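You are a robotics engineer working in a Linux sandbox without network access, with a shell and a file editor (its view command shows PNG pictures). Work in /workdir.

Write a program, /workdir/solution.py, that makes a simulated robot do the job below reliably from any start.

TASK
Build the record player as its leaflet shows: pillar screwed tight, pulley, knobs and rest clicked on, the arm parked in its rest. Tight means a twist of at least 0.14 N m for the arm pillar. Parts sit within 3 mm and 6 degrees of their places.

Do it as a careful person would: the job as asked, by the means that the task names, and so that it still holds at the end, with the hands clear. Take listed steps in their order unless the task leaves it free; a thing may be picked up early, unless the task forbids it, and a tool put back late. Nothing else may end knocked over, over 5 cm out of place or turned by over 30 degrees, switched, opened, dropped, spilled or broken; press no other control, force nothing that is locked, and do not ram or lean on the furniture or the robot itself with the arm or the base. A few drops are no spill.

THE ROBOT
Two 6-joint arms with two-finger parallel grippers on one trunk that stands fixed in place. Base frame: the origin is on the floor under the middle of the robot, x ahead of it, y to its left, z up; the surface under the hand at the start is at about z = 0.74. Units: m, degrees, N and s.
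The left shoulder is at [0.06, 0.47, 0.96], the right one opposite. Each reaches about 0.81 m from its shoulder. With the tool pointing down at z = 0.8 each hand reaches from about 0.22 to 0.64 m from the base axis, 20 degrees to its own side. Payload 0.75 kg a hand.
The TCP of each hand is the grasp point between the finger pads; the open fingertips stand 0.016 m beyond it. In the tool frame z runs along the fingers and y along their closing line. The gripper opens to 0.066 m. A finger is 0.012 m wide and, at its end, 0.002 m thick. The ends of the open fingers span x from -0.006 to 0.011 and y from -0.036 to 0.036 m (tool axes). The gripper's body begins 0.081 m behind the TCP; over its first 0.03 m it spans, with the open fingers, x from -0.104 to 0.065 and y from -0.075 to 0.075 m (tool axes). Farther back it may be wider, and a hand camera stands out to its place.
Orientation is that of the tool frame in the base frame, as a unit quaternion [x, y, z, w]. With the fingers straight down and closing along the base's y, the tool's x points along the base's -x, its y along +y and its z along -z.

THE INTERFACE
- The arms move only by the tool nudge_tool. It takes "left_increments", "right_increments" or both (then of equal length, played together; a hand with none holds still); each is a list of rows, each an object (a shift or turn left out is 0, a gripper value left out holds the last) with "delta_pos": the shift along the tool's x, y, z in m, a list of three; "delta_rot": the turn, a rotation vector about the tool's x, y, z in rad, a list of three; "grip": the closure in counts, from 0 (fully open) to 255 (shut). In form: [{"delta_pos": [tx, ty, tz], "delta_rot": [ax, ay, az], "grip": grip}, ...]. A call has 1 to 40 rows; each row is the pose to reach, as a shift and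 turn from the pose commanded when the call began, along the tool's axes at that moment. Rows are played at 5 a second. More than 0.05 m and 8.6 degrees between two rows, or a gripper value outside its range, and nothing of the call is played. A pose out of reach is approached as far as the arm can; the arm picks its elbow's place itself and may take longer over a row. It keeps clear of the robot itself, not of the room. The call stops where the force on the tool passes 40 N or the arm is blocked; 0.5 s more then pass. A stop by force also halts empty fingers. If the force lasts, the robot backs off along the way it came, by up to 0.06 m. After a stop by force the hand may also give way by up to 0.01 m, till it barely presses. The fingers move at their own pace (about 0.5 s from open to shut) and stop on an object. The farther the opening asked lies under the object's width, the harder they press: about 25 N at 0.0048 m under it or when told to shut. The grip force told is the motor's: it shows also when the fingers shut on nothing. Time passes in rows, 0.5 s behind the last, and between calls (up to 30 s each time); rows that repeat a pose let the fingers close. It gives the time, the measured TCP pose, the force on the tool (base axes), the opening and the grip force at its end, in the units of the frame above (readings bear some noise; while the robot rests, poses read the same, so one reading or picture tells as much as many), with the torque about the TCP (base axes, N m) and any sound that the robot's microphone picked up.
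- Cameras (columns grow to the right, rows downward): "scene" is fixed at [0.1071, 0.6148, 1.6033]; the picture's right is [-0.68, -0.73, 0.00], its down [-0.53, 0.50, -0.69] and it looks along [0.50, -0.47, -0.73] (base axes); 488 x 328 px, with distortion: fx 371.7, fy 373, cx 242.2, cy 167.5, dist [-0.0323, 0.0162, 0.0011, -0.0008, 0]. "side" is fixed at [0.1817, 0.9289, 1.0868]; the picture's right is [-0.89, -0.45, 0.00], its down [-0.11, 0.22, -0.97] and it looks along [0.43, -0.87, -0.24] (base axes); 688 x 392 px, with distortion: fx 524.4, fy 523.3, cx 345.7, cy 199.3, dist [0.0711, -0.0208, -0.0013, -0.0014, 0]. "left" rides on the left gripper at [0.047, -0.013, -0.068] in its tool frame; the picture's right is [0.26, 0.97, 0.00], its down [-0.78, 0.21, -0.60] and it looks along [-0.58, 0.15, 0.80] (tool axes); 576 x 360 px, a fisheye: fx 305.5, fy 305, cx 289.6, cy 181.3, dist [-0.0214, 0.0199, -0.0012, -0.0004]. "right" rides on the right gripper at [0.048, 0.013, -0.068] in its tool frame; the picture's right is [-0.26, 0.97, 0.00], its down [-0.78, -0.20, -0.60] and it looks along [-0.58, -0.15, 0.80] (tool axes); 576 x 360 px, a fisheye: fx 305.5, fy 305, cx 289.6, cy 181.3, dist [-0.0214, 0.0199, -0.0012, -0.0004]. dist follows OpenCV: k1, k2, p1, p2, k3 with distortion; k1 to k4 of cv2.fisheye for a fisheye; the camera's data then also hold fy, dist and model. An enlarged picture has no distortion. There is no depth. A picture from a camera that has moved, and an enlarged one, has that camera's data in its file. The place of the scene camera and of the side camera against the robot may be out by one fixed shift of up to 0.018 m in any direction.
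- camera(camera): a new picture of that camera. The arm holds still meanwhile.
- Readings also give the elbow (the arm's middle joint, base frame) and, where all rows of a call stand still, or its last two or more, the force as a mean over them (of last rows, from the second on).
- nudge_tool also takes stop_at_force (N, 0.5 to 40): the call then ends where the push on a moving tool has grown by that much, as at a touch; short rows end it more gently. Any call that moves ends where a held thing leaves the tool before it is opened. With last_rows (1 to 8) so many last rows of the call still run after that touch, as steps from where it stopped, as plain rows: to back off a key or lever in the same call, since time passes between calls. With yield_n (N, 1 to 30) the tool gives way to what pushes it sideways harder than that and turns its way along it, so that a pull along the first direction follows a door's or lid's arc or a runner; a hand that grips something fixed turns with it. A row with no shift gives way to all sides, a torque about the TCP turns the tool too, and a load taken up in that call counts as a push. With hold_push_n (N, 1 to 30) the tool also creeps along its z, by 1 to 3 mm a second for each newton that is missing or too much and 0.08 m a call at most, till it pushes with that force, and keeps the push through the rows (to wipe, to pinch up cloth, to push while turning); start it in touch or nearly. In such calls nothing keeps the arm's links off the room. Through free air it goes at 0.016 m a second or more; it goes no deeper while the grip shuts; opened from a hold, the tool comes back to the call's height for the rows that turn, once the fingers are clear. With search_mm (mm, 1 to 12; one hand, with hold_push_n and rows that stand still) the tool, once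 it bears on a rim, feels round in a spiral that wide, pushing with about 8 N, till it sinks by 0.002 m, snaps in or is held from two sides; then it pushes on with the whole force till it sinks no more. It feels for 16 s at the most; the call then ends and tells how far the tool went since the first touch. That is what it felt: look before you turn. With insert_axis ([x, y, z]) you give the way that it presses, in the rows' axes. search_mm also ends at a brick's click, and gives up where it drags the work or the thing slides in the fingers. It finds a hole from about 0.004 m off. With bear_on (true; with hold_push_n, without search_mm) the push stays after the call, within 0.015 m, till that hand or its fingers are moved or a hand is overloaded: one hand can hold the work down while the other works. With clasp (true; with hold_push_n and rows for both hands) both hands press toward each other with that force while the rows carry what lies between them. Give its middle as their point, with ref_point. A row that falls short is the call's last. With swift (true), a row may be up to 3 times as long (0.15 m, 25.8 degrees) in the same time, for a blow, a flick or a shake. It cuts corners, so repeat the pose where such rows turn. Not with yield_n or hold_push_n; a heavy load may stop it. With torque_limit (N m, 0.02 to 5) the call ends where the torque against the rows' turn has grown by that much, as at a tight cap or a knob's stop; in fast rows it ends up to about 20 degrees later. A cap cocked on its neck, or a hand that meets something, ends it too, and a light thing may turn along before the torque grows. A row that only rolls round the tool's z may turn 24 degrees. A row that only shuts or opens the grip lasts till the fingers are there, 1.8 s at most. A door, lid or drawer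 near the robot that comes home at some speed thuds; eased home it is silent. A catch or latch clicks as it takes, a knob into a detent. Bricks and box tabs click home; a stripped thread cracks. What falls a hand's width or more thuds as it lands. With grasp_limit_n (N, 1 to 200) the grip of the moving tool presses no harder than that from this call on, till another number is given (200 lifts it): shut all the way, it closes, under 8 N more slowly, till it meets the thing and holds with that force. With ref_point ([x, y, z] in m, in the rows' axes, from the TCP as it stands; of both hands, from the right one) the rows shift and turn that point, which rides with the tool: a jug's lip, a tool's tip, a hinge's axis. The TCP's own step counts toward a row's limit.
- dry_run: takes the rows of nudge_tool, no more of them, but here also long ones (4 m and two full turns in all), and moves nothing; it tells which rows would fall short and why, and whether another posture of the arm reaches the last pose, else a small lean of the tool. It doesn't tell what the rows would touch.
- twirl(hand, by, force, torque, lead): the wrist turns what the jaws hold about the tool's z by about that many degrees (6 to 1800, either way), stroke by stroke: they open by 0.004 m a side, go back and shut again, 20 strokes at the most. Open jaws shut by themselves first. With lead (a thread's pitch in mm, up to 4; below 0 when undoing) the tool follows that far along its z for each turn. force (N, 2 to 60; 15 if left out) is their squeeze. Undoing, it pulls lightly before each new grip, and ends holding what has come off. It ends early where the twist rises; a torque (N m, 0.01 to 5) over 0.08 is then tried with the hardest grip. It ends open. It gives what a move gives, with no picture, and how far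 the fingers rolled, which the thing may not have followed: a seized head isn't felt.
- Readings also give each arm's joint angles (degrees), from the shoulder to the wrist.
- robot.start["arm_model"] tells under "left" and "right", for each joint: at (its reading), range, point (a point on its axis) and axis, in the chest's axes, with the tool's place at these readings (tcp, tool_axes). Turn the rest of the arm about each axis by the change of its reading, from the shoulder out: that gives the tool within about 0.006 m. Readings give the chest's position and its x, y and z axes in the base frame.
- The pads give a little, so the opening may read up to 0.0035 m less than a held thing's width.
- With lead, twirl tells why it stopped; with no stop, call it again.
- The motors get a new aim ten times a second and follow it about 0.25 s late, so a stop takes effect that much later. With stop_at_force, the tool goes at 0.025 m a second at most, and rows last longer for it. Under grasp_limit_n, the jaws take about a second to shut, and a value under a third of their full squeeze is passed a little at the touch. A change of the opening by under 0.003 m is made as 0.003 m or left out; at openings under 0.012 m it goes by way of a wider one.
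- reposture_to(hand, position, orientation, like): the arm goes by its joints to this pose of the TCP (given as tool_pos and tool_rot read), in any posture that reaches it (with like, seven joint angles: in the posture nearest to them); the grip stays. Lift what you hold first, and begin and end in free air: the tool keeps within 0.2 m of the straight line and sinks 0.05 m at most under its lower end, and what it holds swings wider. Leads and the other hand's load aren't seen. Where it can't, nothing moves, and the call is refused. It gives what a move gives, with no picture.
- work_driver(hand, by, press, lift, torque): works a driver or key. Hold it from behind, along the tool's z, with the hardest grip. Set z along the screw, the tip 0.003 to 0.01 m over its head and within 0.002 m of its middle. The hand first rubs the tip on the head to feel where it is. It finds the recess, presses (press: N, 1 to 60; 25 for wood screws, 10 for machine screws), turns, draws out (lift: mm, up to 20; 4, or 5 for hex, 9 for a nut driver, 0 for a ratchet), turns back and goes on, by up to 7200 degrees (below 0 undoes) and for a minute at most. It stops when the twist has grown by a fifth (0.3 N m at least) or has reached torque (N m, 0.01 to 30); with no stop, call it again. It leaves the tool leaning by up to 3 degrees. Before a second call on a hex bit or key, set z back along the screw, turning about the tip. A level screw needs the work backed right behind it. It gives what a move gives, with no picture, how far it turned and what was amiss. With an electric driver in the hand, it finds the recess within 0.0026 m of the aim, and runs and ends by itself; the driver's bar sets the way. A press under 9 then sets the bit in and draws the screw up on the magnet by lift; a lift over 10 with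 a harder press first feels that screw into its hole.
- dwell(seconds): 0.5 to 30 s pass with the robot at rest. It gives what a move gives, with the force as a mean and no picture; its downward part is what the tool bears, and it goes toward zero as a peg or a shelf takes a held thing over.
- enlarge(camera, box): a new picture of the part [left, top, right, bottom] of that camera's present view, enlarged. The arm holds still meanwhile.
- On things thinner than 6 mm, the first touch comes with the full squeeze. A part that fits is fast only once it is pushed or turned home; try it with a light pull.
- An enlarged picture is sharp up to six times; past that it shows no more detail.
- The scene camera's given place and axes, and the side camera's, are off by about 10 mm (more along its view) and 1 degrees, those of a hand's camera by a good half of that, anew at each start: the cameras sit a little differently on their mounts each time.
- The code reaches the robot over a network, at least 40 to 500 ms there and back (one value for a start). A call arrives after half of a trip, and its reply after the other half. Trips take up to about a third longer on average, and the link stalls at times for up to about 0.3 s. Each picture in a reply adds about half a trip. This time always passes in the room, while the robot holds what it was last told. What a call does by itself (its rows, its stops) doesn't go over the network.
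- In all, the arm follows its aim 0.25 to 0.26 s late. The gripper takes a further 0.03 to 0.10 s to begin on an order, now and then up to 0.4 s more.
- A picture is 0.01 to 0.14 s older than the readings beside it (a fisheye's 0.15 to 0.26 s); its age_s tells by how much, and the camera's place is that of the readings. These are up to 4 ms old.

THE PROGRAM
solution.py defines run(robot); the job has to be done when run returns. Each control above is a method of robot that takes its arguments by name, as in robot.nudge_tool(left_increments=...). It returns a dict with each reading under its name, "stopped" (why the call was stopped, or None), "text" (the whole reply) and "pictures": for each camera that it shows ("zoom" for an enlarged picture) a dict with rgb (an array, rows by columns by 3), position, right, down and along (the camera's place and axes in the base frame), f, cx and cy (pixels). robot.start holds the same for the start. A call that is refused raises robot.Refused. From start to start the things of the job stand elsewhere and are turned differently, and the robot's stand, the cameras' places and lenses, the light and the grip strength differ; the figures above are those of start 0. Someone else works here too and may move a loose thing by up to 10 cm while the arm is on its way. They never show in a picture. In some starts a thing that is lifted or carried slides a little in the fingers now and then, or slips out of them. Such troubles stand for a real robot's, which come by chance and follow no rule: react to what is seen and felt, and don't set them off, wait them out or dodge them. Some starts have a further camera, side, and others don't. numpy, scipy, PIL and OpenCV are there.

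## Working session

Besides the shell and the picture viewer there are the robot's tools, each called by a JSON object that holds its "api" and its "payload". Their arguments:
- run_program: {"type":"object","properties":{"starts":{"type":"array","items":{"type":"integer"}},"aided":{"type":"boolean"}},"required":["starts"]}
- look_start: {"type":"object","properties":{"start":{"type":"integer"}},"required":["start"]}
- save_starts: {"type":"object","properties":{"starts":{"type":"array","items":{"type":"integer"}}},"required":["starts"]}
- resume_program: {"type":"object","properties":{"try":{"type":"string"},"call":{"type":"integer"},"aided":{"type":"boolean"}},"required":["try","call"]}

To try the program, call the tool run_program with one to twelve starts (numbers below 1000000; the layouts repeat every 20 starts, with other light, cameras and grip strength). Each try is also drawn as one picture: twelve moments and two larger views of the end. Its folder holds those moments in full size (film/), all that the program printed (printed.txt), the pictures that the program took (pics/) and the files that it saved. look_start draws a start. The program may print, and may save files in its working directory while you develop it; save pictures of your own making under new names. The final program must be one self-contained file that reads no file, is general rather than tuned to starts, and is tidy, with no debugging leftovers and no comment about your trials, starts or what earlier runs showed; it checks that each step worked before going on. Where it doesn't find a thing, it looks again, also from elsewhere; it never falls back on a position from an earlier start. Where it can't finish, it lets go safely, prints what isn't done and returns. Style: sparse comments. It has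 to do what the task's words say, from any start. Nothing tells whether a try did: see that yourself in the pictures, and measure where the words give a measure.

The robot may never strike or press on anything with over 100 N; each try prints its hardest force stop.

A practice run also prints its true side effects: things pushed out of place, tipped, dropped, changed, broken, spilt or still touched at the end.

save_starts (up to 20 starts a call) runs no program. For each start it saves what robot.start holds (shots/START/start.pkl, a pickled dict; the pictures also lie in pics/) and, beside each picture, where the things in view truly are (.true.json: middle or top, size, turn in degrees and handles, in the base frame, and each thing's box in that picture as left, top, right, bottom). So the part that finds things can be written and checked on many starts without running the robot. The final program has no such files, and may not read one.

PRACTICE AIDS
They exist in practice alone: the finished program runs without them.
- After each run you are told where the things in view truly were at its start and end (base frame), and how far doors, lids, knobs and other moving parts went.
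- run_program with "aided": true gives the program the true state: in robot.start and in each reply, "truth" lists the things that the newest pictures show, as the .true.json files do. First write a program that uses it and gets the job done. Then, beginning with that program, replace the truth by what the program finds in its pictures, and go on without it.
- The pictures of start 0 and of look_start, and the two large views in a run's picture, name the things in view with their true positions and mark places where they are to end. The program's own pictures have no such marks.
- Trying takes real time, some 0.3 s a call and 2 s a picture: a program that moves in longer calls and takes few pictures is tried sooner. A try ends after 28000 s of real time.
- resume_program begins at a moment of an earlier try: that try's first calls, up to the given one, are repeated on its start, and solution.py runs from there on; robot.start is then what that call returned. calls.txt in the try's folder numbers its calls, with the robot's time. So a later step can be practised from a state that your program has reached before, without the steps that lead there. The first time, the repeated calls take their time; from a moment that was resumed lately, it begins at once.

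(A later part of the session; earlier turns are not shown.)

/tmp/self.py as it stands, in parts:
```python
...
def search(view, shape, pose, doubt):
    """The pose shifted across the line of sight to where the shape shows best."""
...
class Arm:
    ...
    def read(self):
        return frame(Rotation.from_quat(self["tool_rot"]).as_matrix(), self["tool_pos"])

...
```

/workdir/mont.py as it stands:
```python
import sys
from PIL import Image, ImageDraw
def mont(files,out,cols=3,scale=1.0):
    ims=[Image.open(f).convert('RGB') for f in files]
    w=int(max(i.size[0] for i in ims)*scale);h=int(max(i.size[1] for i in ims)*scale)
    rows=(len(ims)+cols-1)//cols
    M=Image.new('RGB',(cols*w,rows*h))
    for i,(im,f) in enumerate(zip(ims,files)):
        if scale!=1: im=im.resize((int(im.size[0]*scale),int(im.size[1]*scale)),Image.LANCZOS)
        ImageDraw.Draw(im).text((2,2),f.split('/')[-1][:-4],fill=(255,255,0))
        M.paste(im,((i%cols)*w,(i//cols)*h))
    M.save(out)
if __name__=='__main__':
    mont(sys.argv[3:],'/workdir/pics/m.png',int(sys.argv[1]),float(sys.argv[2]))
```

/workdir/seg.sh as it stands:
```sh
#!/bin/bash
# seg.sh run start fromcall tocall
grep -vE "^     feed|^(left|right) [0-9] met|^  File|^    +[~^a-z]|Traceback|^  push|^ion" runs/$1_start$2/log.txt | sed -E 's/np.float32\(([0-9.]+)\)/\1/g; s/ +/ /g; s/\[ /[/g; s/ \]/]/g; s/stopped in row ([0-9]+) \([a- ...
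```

View /workdir/pics/m.png

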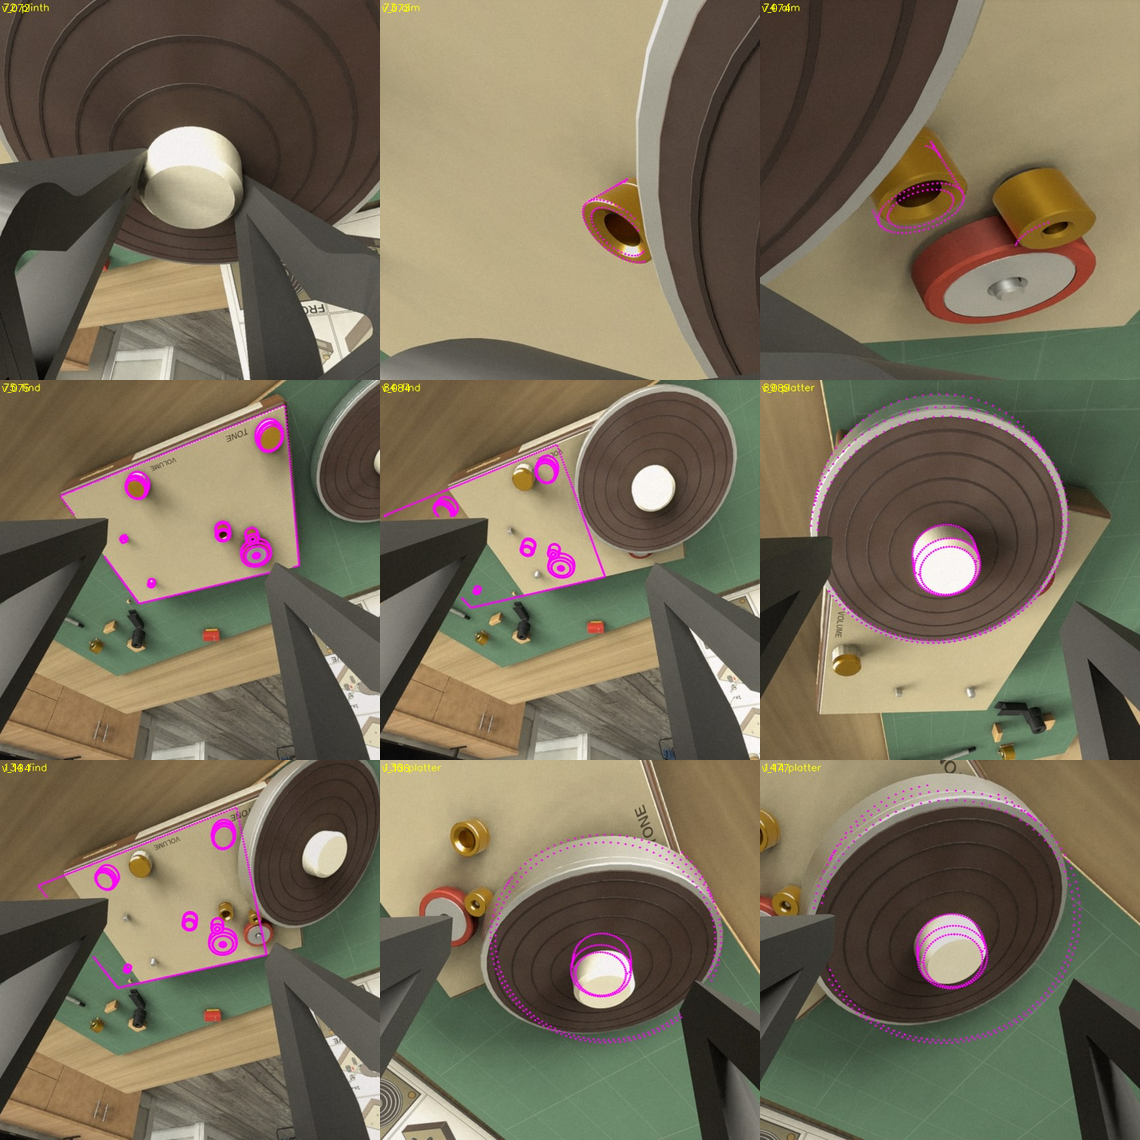

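```bash
cd /workdir && cat dev/lab.py | head -80; grep -l "arm was blocked" runs/0{28,29,30,31}_*/texts.txt; grep -h -A1 "plinth met" runs/0{29,30,31}_*/log.txt | grep -B1 "aim met" | grep -v "^--" | awk '{printf "%s ", $3; if($1=="aim") printf "\n"}' | sort -k2 -n | head -40 | tr '\n' ';'
```

```text
exec(open('/workdir/dev/dv.py').read())
import io,traceback
G=globals()
def truth(robot,r=None):
    o={}
    for t in (r or robot.start).get('truth',[]): o.setdefault(t['name'],[]).append(t)
    return o
def pack(v):
    d={k:x for k,x in v.__dict__.items() if k not in('_tones','blockers','rgb')}; d['jpg']=cv2.imencode('.png',v.rgb)[1]; return d
def unpack(d):
    v=View.__new__(View); v.__dict__.update(d); v.rgb=cv2.imdecode(d['jpg'],1); v._tones={}; v._paints=None
    v.blockers=[(s,v.tool,0.5*MM) for s in finger_solids(v.width)] if 'tool' in d else []; return v
def layout(i):
    seen={}
    for f in glob.glob(f'/workdir/shots/{i%20}/pics/*.true.json'):
        for t in json.load(open(f))['things']: seen[(t['name'],tuple(t['centre']))]=t
    return list(seen.values())
def start_no():
    try: return int(os.getcwd().split('start')[-1].split('_')[0])
    except Exception: return None
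LOG=[None]
def L(*a):
    if LOG[0] is None: LOG[0]=open('log.txt','a')
    print(*a,file=LOG[0],flush=True)
class Spy:
    def __init__(s,robot,n=0): s.robot,s.n,s.start,s.Refused,s.truth,s.t=robot,n,robot.start,robot.Refused,{},0
    def __getattr__(s,name):
        def f(**kw):
            try: r=getattr(s.robot,name)(**kw)
            except s.Refused as e: L('   REFUSED',name,e); raise
            s.n+=1; s.t=r.get('t',s.t); s.last=r
            s.truth.update(truth(None,r))
            opt={k:(len(v) if 'increments' in k else v) for k,v in kw.items()}
            open('texts.txt','a').write(f'--- {s.n} {name} {opt}\n{r.get("text")}\n')
            return r
        return f
def registry(robot):
    R={k:v for k,v in G.items() if isinstance(v,(type,Part,Shape)) and (not isinstance(v,type) or v.__module__==Part.__module__)}
    R.update({k+'.shape':v.shape for k,v in G.items() if isinstance(v,Part)}); R['robot']=robot; return R
def save(job,path):
    ids={id(v):k for k,v in registry(job.robot).items()}
    class P(pickle.Pickler):
        def persistent_id(s,o): return ids.get(id(o))
    View.__getstate__=lambda v:{**v.__dict__,'_tones':{},'_paints':None}
    P(open(path,'wb'),2).dump(job)
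def load(path,robot=None):
    R=registry(robot)
    class U(pickle.Unpickler):
        def persistent_load(s,k): return R[k]
    return U(open(path,'rb')).load()
def checkpoint(job,tag):
    save(job,f'ck_{job.robot.n}.pkl'); L(f'== CK {tag} call {job.robot.n} t {job.robot.t:.0f} cpu {time.process_time():.0f} mem {__import__("resource").getrusage(0).ru_maxrss//1024}')
PICS=[]
def show(view,items,text=''):
    k=len(glob.glob('v_*.jpg')); im=draw(view,items,1,f'{k} {text}'); cv2.imwrite('v_%03d.jpg'%k,im[:,:,::-1],[1,88]); return k
def mm(x): return np.round(np.asarray(x)*1000,1)
def dpose(A,B):
    x=offset(A,B); return f'{mm(x[:3])} {np.round(np.degrees(x[3:]),1)}'
def verdict(b):
    T=b.robot.truth
    if 'player plinth' not in T: return
    p=T['player plinth'][0]; L('TRUTH',{k:[(t['centre'],t['yaw'],t['tilt']) for t in v] for k,v in T.items()})
runs/029_start101/texts.txt
runs/030_start136/texts.txt
runs/031_start141/texts.txt
runs/031_start143/texts.txt
runs/031_start157/texts.txt
0.34 0.30 ;0.48 0.36 ;0.00 0.51 ;0.00 0.53 ;0.00 0.53 ;0.00 0.54 ;0.00 0.55 ;0.47 0.55 ;0.90 0.58 ;0.73 0.60 ;0.69 0.63 ;0.30 0.65 ;0.69 0.65 ;0.28 0.66 ;0.67 0.66 ;0.77 0.66 ;0.47 0.67 ;0.53 0.67 ;0.64 0.67 ;0.68 0.67 ;0.69 0.67 ;0.74 0.67 ;0.88 0.67 ;0.48 0.68 ;0.68 0.68 ;0.68 0.68 ;0.71 0.68 ;0.73 0.68 ;0.74 0.68 ;0.75 0.68 ;0.77 0.68 ;0.80 0.68 ;0.65 0.69 ;0.65 0.69 ;0.67 0.69 ;0.67 0.69 ;0.74 0.69 ;0.66 0.70 ;0.73 0.70 ;0.73 0.70 ;
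```

```bash
cd /workdir && for r in 029_start101 030_start136 031_start141 031_start143 031_start157; do echo "## $r"; grep -B1 -A12 "arm was blocked" runs/$r/texts.txt | grep -E "^---|blocked|^(left|right)_(tool_pos|force|joint|width)" | cut -c1-130 | head -14; done; grep -B2 -A14 "arm was blocked" runs/031_start143/texts.txt | cut -c1-200
```

```text
## 029_start101
stopped in row 4 (left hand): the arm was blocked; the commanded pose is now the measured one
--- 416 nudge_tool {'left_increments': 26}
left_tool_pos: [0.4585, -0.1199, 0.8434]
left_force: [1.3, -2.3, -2.4]
left_width: 0.037
left_joint angles: [57.8, 59.4, 0.0, 43.9, -11.4, 35.9, 9.1]
right_tool_pos: [0.3267, -0.4278, 1.0005]
stopped in row 6 (left hand): the arm was blocked; the commanded pose is now the measured one
--- 417 nudge_tool {'left_increments': 1}
left_tool_pos: [0.4575, -0.1215, 0.8437]
left_force: [1.1, -2.5, 0.4]
left_width: 0.037
left_joint angles: [58.0, 59.4, 0.0, 44.0, -11.8, 35.6, 9.7]
right_tool_pos: [0.3266, -0.4279, 1.0005]
## 030_start136
stopped in row 10 (left hand): the arm was blocked; the commanded pose is now the measured one
--- 89 nudge_tool {'left_increments': 3}
left_tool_pos: [0.5649, 0.1318, 0.8158]
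left_force: [2.2, -2.5, -3.1]
left_width: 0.0056
left_joint angles: [35.1, 49.0, 0.0, 61.8, -5.0, 51.3, 11.4]
right_tool_pos: [0.3244, -0.4293, 0.9997]
stopped in row 9 (left hand): the arm was blocked; the commanded pose is now the measured one
--- 106 nudge_tool {'left_increments': 3}
left_tool_pos: [0.5571, 0.1129, 0.8156]
left_force: [-3.8, 2.1, -4.6]
left_width: 0.0056
left_joint angles: [36.7, 50.4, 0.0, 58.8, -3.8, 53.4, 8.3]
right_tool_pos: [0.3241, -0.4294, 0.9996]
## 031_start141
stopped in row 7 (left hand): the arm was blocked; the commanded pose is now the measured one
--- 284 nudge_tool {'left_increments': 29}
left_tool_pos: [0.4314, -0.0061, 0.8482]
left_force: [0.5, 0.0, -2.5]
left_width: 0.0369
left_joint angles: [56.3, 58.8, 0.0, 35.5, -13.2, 81.3, 55.3]
right_tool_pos: [0.3314, -0.4267, 1.0011]
stopped in row 14 (left hand): the arm was blocked; the commanded pose is now the measured one
--- 285 nudge_tool {'left_increments': 3}
left_tool_pos: [0.4297, -0.0082, 0.8538]
left_force: [4.7, -8.1, -3.4]
left_width: 0.0369
left_joint angles: [56.5, 58.2, 0.0, 35.5, -13.0, 81.5, 55.3]
right_tool_pos: [0.3313, -0.4267, 1.0011]
## 031_start143
stopped in row 12 (left hand): the arm was blocked; the commanded pose is now the measured one
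--- 390 nudge_tool {'left_increments': 3}
left_tool_pos: [0.4699, 0.071, 0.8507]
left_force: [0.2, -1.1, -5.7]
left_width: 0.0372
left_joint angles: [42.0, 59.1, 0.0, 33.7, 6.5, 91.9, -63.1]
right_tool_pos: [0.3287, -0.411, 1.0041]
## 031_start157
stopped in row 2 (right hand): the arm was blocked; the commanded pose is now the measured one
--- 311 nudge_tool {'right_increments': 3}
left_tool_pos: [0.3331, 0.4116, 1.004]
left_force: [0.7, 0.8, 0.2]
left_width: 0.0387
left_joint angles: [8.5, -16.3, 0.0, 118.2, 5.1, 74.6, -13.5]
right_tool_pos: [0.4757, 0.0542, 0.8093]
chest axes: [[1.0, 0.0001, 0.0], [-0.0001, 1.0, 0.0], [0.0, 0.0, 1.0]]
stops so far: 1
stopped in row 12 (left hand): the arm was blocked; the commanded pose is now the measured one
--- 390 nudge_tool {'left_increments': 3}
t: 679.4
left_tool_pos: [0.4699, 0.071, 0.8507]
left_tool_rot: [0.792, 0.607, -0.063, -0.029]
left_force: [0.2, -1.1, -5.7]
left_torque: [-0.07, -0.05, -0.05]
left_width: 0.0372
left_gripper_force: 33.0
left_joint angles: [42.0, 59.1, 0.0, 33.7, 6.5, 91.9, -63.1]
left_elbow: [0.2742, 0.277, 1.063]
right_tool_pos: [0.3287, -0.411, 1.0041]
right_tool_rot: [-0.148, 0.988, 0.031, 0.02]
right_force: [0.1, -0.3, -0.5]
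right_torque: [0.0, -0.01, 0.0]
```

```bash
cd /workdir && cat > dev/q18.py <<'EOF'
import re,glob,numpy as np
rows=[]
for f in sorted(glob.glob('/workdir/runs/0[23][0-9]_*/texts.txt')):
    prev={}
    for blk in open(f).read().split('--- ')[1:]:
        n=blk.split()[0]
        for side,s in(('left',1),('right',-1)):
            m=re.search(side+r'_joint angles: \[(.*?)\]',blk); 
            if not m: continue
            q=np.array(eval(m[1])); p=np.array(eval(re.search(side+r'_tool_pos: (\[.*?\])',blk)[1])); w=float(re.search(side+r'_width: (\S+)',blk)[1]); g=float(re.search(side+r'_gripper_force: (\S+)',blk)[1])
            if side in prev and side+'_incr' in blk and 0.0362<w<0.038 and g>20:
                q0,p0=prev[side]
                r=lambda q:0.306*np.sin(np.radians(q[1]+11.3))+0.3*np.sin(np.radians(q[1]+q[3]))
                rt=lambda p:np.hypot(p[0]-0.06,p[1]-0.47*s)
                rows.append((f.split('/')[3],n,q0[1],q[1],r(q0),r(q),rt(p0),rt(p),p0[2],p[2],'blocked' in blk))
            prev[side]=q,p
for x in rows:
    if x[-1] or (x[3]<x[2]-0.7 and x[4]>0.555): print(x[0],x[1],'q2 %.1f>%.1f wrist %.3f>%.3f tcp %.3f>%.3f z %.3f>%.3f'%x[2:10],'BLOCKED'*x[-1])
EOF
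python dev/q18.py | sort -k6 | tail -50; grep -n -B12 "TROUBLE" runs/031_start141/log.txt | cut -c1-170
```

```text
029_start102 359 q2 50.8>44.9 wrist 0.563>0.539 tcp 0.663>0.635 z 0.865>0.865 
021_start60 355 q2 50.4>49.5 wrist 0.564>0.560 tcp 0.579>0.571 z 0.849>0.845 
030_start132 460 q2 53.5>48.3 wrist 0.566>0.560 tcp 0.625>0.611 z 0.820>0.874 
030_start132 458 q2 55.7>53.5 wrist 0.566>0.566 tcp 0.625>0.625 z 0.792>0.820 
031_start149 343 q2 55.1>53.1 wrist 0.566>0.567 tcp 0.567>0.567 z 0.791>0.820 
024_start91 299 q2 50.4>33.8 wrist 0.567>0.496 tcp 0.562>0.494 z 0.865>0.868 
029_start114 298 q2 50.3>42.7 wrist 0.568>0.537 tcp 0.579>0.547 z 0.878>0.864 
031_start141 311 q2 53.9>52.4 wrist 0.571>0.572 tcp 0.602>0.601 z 0.831>0.858 
031_start143 340 q2 57.2>55.2 wrist 0.571>0.572 tcp 0.620>0.620 z 0.790>0.817 
021_start63 463 q2 58.7>57.1 wrist 0.571>0.572 tcp 0.657>0.653 z 0.788>0.804 
031_start141 313 q2 52.4>44.0 wrist 0.572>0.544 tcp 0.601>0.568 z 0.858>0.869 
030_start136 371 q2 52.2>45.7 wrist 0.572>0.552 tcp 0.604>0.581 z 0.869>0.878 
029_start101 459 q2 52.5>46.8 wrist 0.572>0.554 tcp 0.573>0.558 z 0.857>0.864 
021_start63 465 q2 57.1>55.9 wrist 0.572>0.566 tcp 0.653>0.626 z 0.804>0.793 BLOCKED
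031_start143 342 q2 55.2>52.6 wrist 0.572>0.574 tcp 0.620>0.616 z 0.817>0.875 
030_start136 332 q2 52.4>45.6 wrist 0.573>0.553 tcp 0.604>0.583 z 0.866>0.882 
024_start88 267 q2 55.4>13.8 wrist 0.574>0.369 tcp 0.599>0.399 z 0.818>0.859 
024_start81 301 q2 53.5>44.8 wrist 0.574>0.541 tcp 0.645>0.622 z 0.862>0.861 
021_start78 1000 q2 54.1>46.1 wrist 0.574>0.546 tcp 0.607>0.580 z 0.839>0.844 
024_start99 389 q2 53.7>50.7 wrist 0.574>0.564 tcp 0.649>0.641 z 0.859>0.861 
024_start88 265 q2 57.5>55.4 wrist 0.574>0.574 tcp 0.599>0.599 z 0.790>0.818 
031_start148 277 q2 57.4>55.7 wrist 0.574>0.575 tcp 0.600>0.599 z 0.793>0.820 
031_start148 279 q2 55.7>15.3 wrist 0.575>0.383 tcp 0.599>0.413 z 0.820>0.864 
030_start104 365 q2 53.9>50.8 wrist 0.575>0.566 tcp 0.652>0.646 z 0.865>0.868 
029_start114 289 q2 57.3>55.5 wrist 0.575>0.576 tcp 0.581>0.581 z 0.794>0.823 
029_start114 291 q2 55.5>36.3 wrist 0.576>0.512 tcp 0.581>0.524 z 0.823>0.877 
029_start115 356 q2 53.6>45.9 wrist 0.576>0.551 tcp 0.602>0.580 z 0.868>0.867 
029_start101 415 q2 60.0>59.9 wrist 0.576>0.577 tcp 0.729>0.728 z 0.843>0.844 BLOCKED
029_start101 416 q2 59.9>59.4 wrist 0.577>0.581 tcp 0.728>0.712 z 0.844>0.843 BLOCKED
031_start149 348 q2 54.6>39.2 wrist 0.578>0.522 tcp 0.576>0.524 z 0.854>0.863 
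022_start60 272 q2 56.7>44.0 wrist 0.578>0.543 tcp 0.603>0.564 z 0.820>0.864 
031_start140 295 q2 56.7>48.2 wrist 0.578>0.561 tcp 0.603>0.580 z 0.820>0.875 
031_start140 293 q2 58.6>56.7 wrist 0.578>0.578 tcp 0.602>0.603 z 0.792>0.820 
022_start60 270 q2 58.6>56.7 wrist 0.578>0.578 tcp 0.603>0.603 z 0.792>0.820 
022_start63 324 q2 56.0>53.8 wrist 0.580>0.575 tcp 0.652>0.647 z 0.857>0.861 
024_start98 275 q2 56.2>53.4 wrist 0.582>0.575 tcp 0.639>0.630 z 0.868>0.867 
021_start60 346 q2 60.2>58.7 wrist 0.582>0.583 tcp 0.605>0.603 z 0.790>0.812 
021_start60 348 q2 58.7>45.2 wrist 0.583>0.543 tcp 0.603>0.555 z 0.812>0.845 
031_start143 469 q2 57.2>49.6 wrist 0.584>0.564 tcp 0.630>0.565 z 0.864>0.863 
030_start121 396 q2 57.4>53.0 wrist 0.584>0.573 tcp 0.641>0.632 z 0.863>0.863 
031_start143 598 q2 57.3>49.3 wrist 0.585>0.563 tcp 0.632>0.563 z 0.863>0.866 
031_start143 349 q2 57.6>55.2 wrist 0.585>0.572 tcp 0.631>0.544 z 0.864>0.817 
031_start143 428 q2 57.8>51.9 wrist 0.586>0.570 tcp 0.633>0.570 z 0.865>0.865 
021_start63 510 q2 58.9>56.4 wrist 0.586>0.580 tcp 0.635>0.590 z 0.839>0.833 
021_start63 509 q2 58.9>58.9 wrist 0.586>0.586 tcp 0.640>0.635 z 0.835>0.839 BLOCKED
031_start141 284 q2 59.4>58.8 wrist 0.586>0.587 tcp 0.654>0.604 z 0.836>0.848 BLOCKED
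031_start143 389 q2 58.5>59.1 wrist 0.587>0.588 tcp 0.632>0.573 z 0.867>0.851 BLOCKED
021_start63 429 q2 59.0>36.5 wrist 0.588>0.471 tcp 0.657>0.417 z 0.862>0.810 
031_start141 283 q2 61.3>59.4 wrist 0.592>0.586 tcp 0.674>0.654 z 0.863>0.836 BLOCKED
021_start63 507 q2 63.0>58.9 wrist 0.595>0.585 tcp 0.652>0.639 z 0.851>0.833 
249-     feed go [-1.6 -1.9 -2.1] [ 0.  -0.3 -0.2] [-0.093 -1.124  0.876  0.324 -0.697 -0.225]
250-pregrasp met 0.77 [-0.3  0.5  0.2] [-0.1 -0.2  0. ] 59
251-     feed 19.3 side 3.9 F 2.1 270
252-     feed 12.1 side 1.8 F 2.3 271
253-     feed 7.7 side 0.8 F 2.7 272
254-     feed 4.6 side 1.5 F 2.2 273
255-     feed 2.4 side 0.8 F 2.7 274
256-     feed -0.5 side 1.0 F 2.1 275
257-at grasp True [0.  0.9 0.4] [-0.3 -1.  -0.2]
258-held met 0.85 [-0.5  0.   0.8] [-0.5 -0.3  0.2] w 0.037 60
259-== CK picked call 279 t 585 cpu 83 mem 561
260-     feed go [-2.2  1.7  0.5] [-0.5 -0.2  0.3] [ 0.184 -1.086 -0.022  0.569 -0.552 -0.156]
261:!! TROUBLE 4 stopped in row 7 (left hand): the arm was blocked; the commanded pose is now the measured one call 283 e_room.py", line 29, in ensure
```

```bash
cd /workdir && ./seg.sh 031 158 713 847 | cut -c1-130; echo ...; ./seg.sh 031 158 1168 1266 | cut -c1-130 | tail -22; grep -A22 "^def head_shape" src/c_shapes.py; grep -A16 "^def tone_arm_shape" src/c_shapes.py
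```

```text
== CK STEP 8 balance weight call 713 t 1408
locate pickup head 0.79 [0.7 -3.1 -0.9] [-1.2 0.2 0.2] [143, 144]
plan pickup head right goal cost 1.1 1.6 0.0 w18/26 tilt 52 37
pregrasp met 0.83 [-0.3 -0.5 -1.] [-0.8 -0.3 0.3] 145
at grasp True [0.2 1.8 0.3] [-0.2 0. 0.5]
held met 0.77 [0.1 0.1 0.6] [0.4 4.1 -0.2] w 0.0175 146
== CK picked call 730 t 1447
held met 0.77 [0.2 -0.1 -0.1] [-0. 1.1 -0.2] w 0.0175 147
plinth met 0.67 [-0. -0.4 1.] [0.1 0.2 0.1] [148]
aim met 0.69 [0.5 -0.2 -0.4] [0.8 0.6 0.2] [0.3 -0.3 -0.3] [149, 150]
 fed left 15.4 side [-0.1 -0.5 0.1] ang 0.4 F [-6. -2.1 0.3] T [0.07 0.05 -0.01] w 0.0175 747
 stirred left 15.8 side [-0.2 -1. 1.6] ang 0.6 F [-2.7 0.4 1.2] T [-0.05 0.07 -0.03] w 0.0175 748
 stirred left 15.5 side [0.1 0.4 2.3] ang 0.7 F [-6.6 -1.9 0.3] T [0.04 0. 0.06] w 0.0175 749
 fed left 15.0 side [-0.3 -1.7 -2.4] ang 0.4 F [-4.9 -3.1 1.4] T [-0.06 0.07 -0.07] w 0.0175 759
 stirred left 15.4 side [0. 0.3 1.5] ang 0.5 F [-4.9 -0.9 1.4] T [-0.08 0.08 -0.05] w 0.0175 760
 stirred left 14.8 side [-0. -0.2 0.] ang 0.4 F [-6. -1.7 1.1] T [0.05 0. 0.05] w 0.0175 761
 fed left 14.9 side [-0.4 -2.4 0.7] ang 0.4 F [-6.9 0.1 -0.6] T [-0.04 0.04 -0.06] w 0.0175 774
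 stirred left 15.6 side [-0.3 -1.6 2.3] ang 0.2 F [-4. -1.4 0.6] T [0.06 0.02 -0.01] w 0.0175 775
 stirred left 14.7 side [-0.5 -3. 0.8] ang 0.4 F [-6.1 -1.7 2.1] T [0.1 -0.04 0.05] w 0.0175 776
 fed left 14.8 side [-0.1 -0.6 0.3] ang 0.4 F [-4.6 -1. -1.4] T [0.06 0.01 0.07] w 0.0175 787
 stirred left 15.0 side [0.1 0.8 1.4] ang 0.6 F [-4.1 -2.3 0.7] T [0.02 -0.02 0.05] w 0.0175 788
 stirred left 14.6 side [0.3 1.6 -0.1] ang 0.5 F [-6.5 -1.9 0.6] T [0.09 -0.02 0.08] w 0.0175 789
held met 0.75 [-0.4 -0. 0.9] [0.2 -1. 0.2] w 0.0175 151
plinth met 0.68 [0.3 0.1 0.4] [0.1 0.1 -0.2] [152]
aim met 0.68 [1.5 -0.4 0.5] [0.4 1.6 0.8] [0.1 -0.5 -0.1] [153, 154]
 fed left 15.2 side [-0.1 -0.8 -0.6] ang 0.1 F [-5.3 -2. 0.] T [0.11 0.07 0.07] w 0.0175 808
 stirred left 15.0 side [-0.4 -2.5 0.6] ang 0.2 F [-4.6 -1.3 0.9] T [-0.04 0.02 0.] w 0.0175 809
 stirred left 15.0 side [-0.4 -2. 1.3] ang 0.2 F [-5.3 0.6 0.9] T [0.06 0.1 -0.08] w 0.0175 810
 fed left 15.1 side [-0.4 -2.3 -1.2] ang 0.5 F [-4. 1. 3.1] T [0.03 0. 0.01] w 0.0175 820
 stirred left 15.2 side [-0. -0.2 0.6] ang 0.5 F [-3.8 -1.7 0.9] T [0.07 -0.02 0.07] w 0.0175 821
 stirred left 15.1 side [-0.1 -0.5 1.1] ang 0.6 F [-4.9 -0.4 0.9] T [0.02 -0.02 0.02] w 0.0175 822
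 fed left 14.9 side [-0.4 -2.4 0.9] ang 0.3 F [-5. -1.7 1.3] T [-0.12 -0.04 -0.04] w 0.0175 832
 stirred left 15.0 side [-0.1 -0.8 1.3] ang 0.2 F [-2.5 -0.8 1.1] T [0.04 0.03 0.] w 0.0175 833
 stirred left 14.5 side [-0.4 -2.2 1.7] ang 0.5 F [-5.2 -1.1 -0.1] T [0.01 -0.04 -0.01] w 0.0175 834
 fed left 14.9 side [-0. -0.3 0.7] ang 0.2 F [-5.4 -0.3 0.6] T [0.05 0.05 0.] w 0.0175 844
 stirred left 14.9 side [-0. -0.2 2.6] ang 0.2 F [-4.3 0.2 1.5] T [-0.04 0.08 -0.06] w 0.0175 845
 stirred left 14.9 side [0.2 1.3 3.2] ang 0.6 F [-4.8 -2.3 -0.1] T [0.07 -0.06 0.05] w 0.0175 846
!! TROUBLE 9 the pickup head does not go onto its place call 847 /k_fit.py", line 168, in mount
== CK trouble call 847 t 1648
...
locate pickup head 0.85 [0.1 -31.4 -0.4] [-2.1 -1.3 179.6] [191, 192]
plan pickup head right stage [0.42 -0.296 0.76] z0 cost 1.1 0.4 1.5 w18/26 tilt 52 38
pregrasp met 0.90 [-0.4 0.2 -0.2] [0.4 0.1 0.3] 193
at grasp True [-0.3 1.6 -0.] [0.2 0.6 0.5]
held met 0.87 [-0.1 -0.2 0.6] [-0.4 3. -0.2] w 0.0175 194
held met 0.88 [0. 0. 0.3] [0. 1.2 0.3] w 0.0175 195
== CK staged call 1217 t 2309
locate pickup head 0.91 [0. 1.3 -0.9] [-1.9 -0.5 0.4] [196, 197]
plan pickup head right goal cost 0.0 0.0 0.0 w18/26 tilt 2 0
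pregrasp met 0.93 [-0.8 0.3 -0.] [-0.5 0.2 0.1] 198
at grasp True [1. 0.3 1.4] [-0.1 0.2 0.]
held met 0.90 [0. -0.1 -0.] [0.2 -0.6 -0.1] w 0.0175 199
== CK picked call 1234 t 2340
held met 0.90 [-0.1 -0. 0.1] [-0.1 -0. -0.] w 0.0175 200
plinth met 0.75 [-0.3 -0.5 0.4] [0.1 0.1 0.1] [201]
aim met 0.71 [0.5 -0.3 2.1] [-0.1 0.5 1.1] [-0.5 0.1 0.2] [202, 203]
 fed left 10.8 side [0. 0.2 -0.3] ang 0.6 F [-2.9 -2.3 -0.7] T [0.06 -0.07 0.02] w 0.0175 1252
== CK entered call 1252 t 2361
locate pickup head 0.87 [-0.6 0.1 -3.9] [0.7 0.4 0.2] [204, 205]
plinth met 0.73 [-0.1 0.2 -0.1] [-0.1 -0.2 -0.] [206]
SEAT pickup head short -1.1 beside 2.2 1.2 deg [-0.8 1.1 -2.]
== CK STEP 9 pickup head call 1266 t 2381
def head_shape():
    s = Shape(1)
    s.block((-8.9, 8.9), (-32, 0), (-7.15, 6.35), "red")
    s.block((-7.5, 7.5), (-29.2, -5.4), (-11.6, -7.15), "brass")
    s.outline([(-3.2, 0, -3.2), (3.2, 0, -3.2), (3.2, 0, 3.2), (-3.2, 0, 3.2)])
    for x in (-5, 5):
        s.ring(1.5, 6.75, at(x, -22.6), facing=1)
    return s


def finger_point(side, width, x, z, outer=False):
    return x, side * (width / MM / 2 + (1.75 + 0.425 * (16 - z) if outer else 0.096 * (16 - z))), z


def finger_edges(width):
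    s = Shape(1.2)
    for side in (1, -1):
        def p(*where):
            return finger_point(side, width, *where)
        s.line(p(8.6, 16), p(-1.4, 16), pitch=0.8)
        s.line(p(8.6, 16), p(16.2, -24))
        s.line(p(-1.4, 16), p(-19, -34))
        s.line(p(8.6, 16, True), p(15.4, -20, True))
def tone_arm_shape():
    s = Shape(1.5)
    axis = shifted(ALONG_Y, (0, 0, 9.2))
    s.lathe([(11, 0), (11, 18), (10.2, 18.8)], "grey", rings=(0, 1))
    s.lathe([(2.8, -12.2), (3.75, -11.2), (3.75, 0)], "grey", rings=(1, 2))
    s.lathe([(4, -106.4), (4, -10)], "grey", axis, (0,))
    s.lathe([(4, 10), (4, 38.6), (3, 39.6)], "grey", axis, (1,))
    s.block((-2.7, 2.7), (-119.4, -106.4), (6.5, 11.9), "grey", pitch=1)
    return s


def weight_shape():
    s = Shape(1)
    s.lathe([(11.2, 0), (11.65, 0.4), (11.65, 17.6), (11.2, 18)], "brass", rings=(1, 2))
    return bored(s, 5.4, 18)
```

```bash
cd /workdir && R=runs/031_start158; grep -E "locate pickup|found pickup|plan pickup" $R/log.txt | cut -c1-140; python mont.py 4 0.5 $R/v_143.jpg $R/v_144.jpg $R/v_146.jpg $R/v_149.jpg $R/v_191.jpg $R/v_192.jpg $R/v_196.jpg $R/v_197.jpg; ls $R/pics | tail -3; ls $R/pics | wc -l; cat $R/pics/$(ls $R/pics | grep json | tail -1) | head -c 700; cat dev/dv.py | head -30
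```

```text
 found pickup head [ 516.3 -466.2  750.1] tilt 88 0.82 4
locate pickup head 0.79 [ 0.7 -3.1 -0.9] [-1.2  0.2  0.2] [143, 144]
plan pickup head right goal cost 1.1 1.6 0.0 w18/26 tilt 52 37
locate pickup head 0.79 [-0.7  0.4  0.3] [-1.  -2.4 -2.1] [159, 160]
plan pickup head right goal cost 1.3 1.6 0.0 w18/26 tilt 53 37
locate pickup head 0.78 [-0.3  0.2  0.4] [ 1.5 -2.5 -0. ] [175, 176]
plan pickup head right goal cost 1.3 1.6 0.0 w18/26 tilt 53 37
locate pickup head 0.85 [  0.1 -31.4  -0.4] [ -2.1  -1.3 179.6] [191, 192]
plan pickup head right stage [ 0.42  -0.296  0.76 ] z0 cost 1.1 0.4 1.5 w18/26 tilt 52 38
locate pickup head 0.91 [ 0.   1.3 -0.9] [-1.9 -0.5  0.4] [196, 197]
plan pickup head right goal cost 0.0 0.0 0.0 w18/26 tilt 2 0
locate pickup head 0.87 [-0.6  0.1 -3.9] [0.7 0.4 0.2] [204, 205]
951_zoom.png
952_zoom.json
952_zoom.png
512
{"position": [0.3735, -0.1149, 0.9376], "right": [-0.4221, -0.8845, -0.1987], "down": [-0.9066, 0.4119, 0.0921], "along": [0.0005, 0.2191, -0.9757], "f": 922.2, "cx": 169.5, "cy": 375.2, "age_s": 0.247}import glob,pickle,json,time,sys,os
for f in sorted(glob.glob('/workdir/src/[a-y]_*.py')): exec(compile(open(f).read(),f,'exec'))
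np.set_printoptions(precision=3,suppress=True,linewidth=170)
def shots(run):
    S=pickle.load(open(f'/workdir/runs/{run}/shots.pkl','rb'))
    for s in S:
        s['v']=View(s['p']); h=s['h']; r=s['r']
        if h in('left','right'): s['tool']=frame(Rotation.from_quat(r[h+'_tool_rot']).as_matrix(),r[h+'_tool_pos'])
    return S
def loadview(png):
    p=json.load(open(png[:-4]+'.json')); p['rgb']=cv2.imread(png)[:,:,::-1].copy(); return View(p)
def draw(view,items,scale=1,text=None):
    im=cv2.resize(view.rgb,None,fx=scale,fy=scale,interpolation=cv2.INTER_CUBIC) if scale!=1 else view.rgb.copy()
    im=np.ascontiguousarray(im)
    for (shape,pose),col in zip(items,[(255,0,255),(0,255,255),(255,255,0),(0,0,255)]*9):
        k,P,uv,n=visible_edges(view,shape,pose)
        for u in (uv+0.5)*scale-0.5: cv2.circle(im,tuple(int(x) for x in np.round(u*8)),8,col,-1,cv2.LINE_AA,3)
    if text: cv2.putText(im,text,(4,16),0,0.5,(255,255,0),1,cv2.LINE_AA)
    return im
def sheet(ims,cols=3,scale=1,out='/workdir/pics/m.png'):
    if scale!=1: ims=[cv2.resize(i,None,fx=scale,fy=scale,interpolation=cv2.INTER_AREA) for i in ims]
    h=max(i.shape[0] for i in ims);w=max(i.shape[1] for i in ims);rows=(len(ims)+cols-1)//cols
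    M=np.zeros((rows*h,cols*w,3),np.uint8)
    for k,i in enumerate(ims): M[k//cols*h:k//cols*h+i.shape[0],k%cols*w:k%cols*w+i.shape[1]]=i if i.ndim==3 else i[...,None]
    cv2.imwrite(out,M[:,:,::-1])
def sfit(view,shape,pose,reaches=(40,28,20,14,9,6,4,3,2,2),sig=(0.02,0.1)):
    lam=np.diag([1/sig[0]**2]*3+[1/sig[1]**2]*3)
    for reach in reaches:
        part=[]
        for v in group(view):
```

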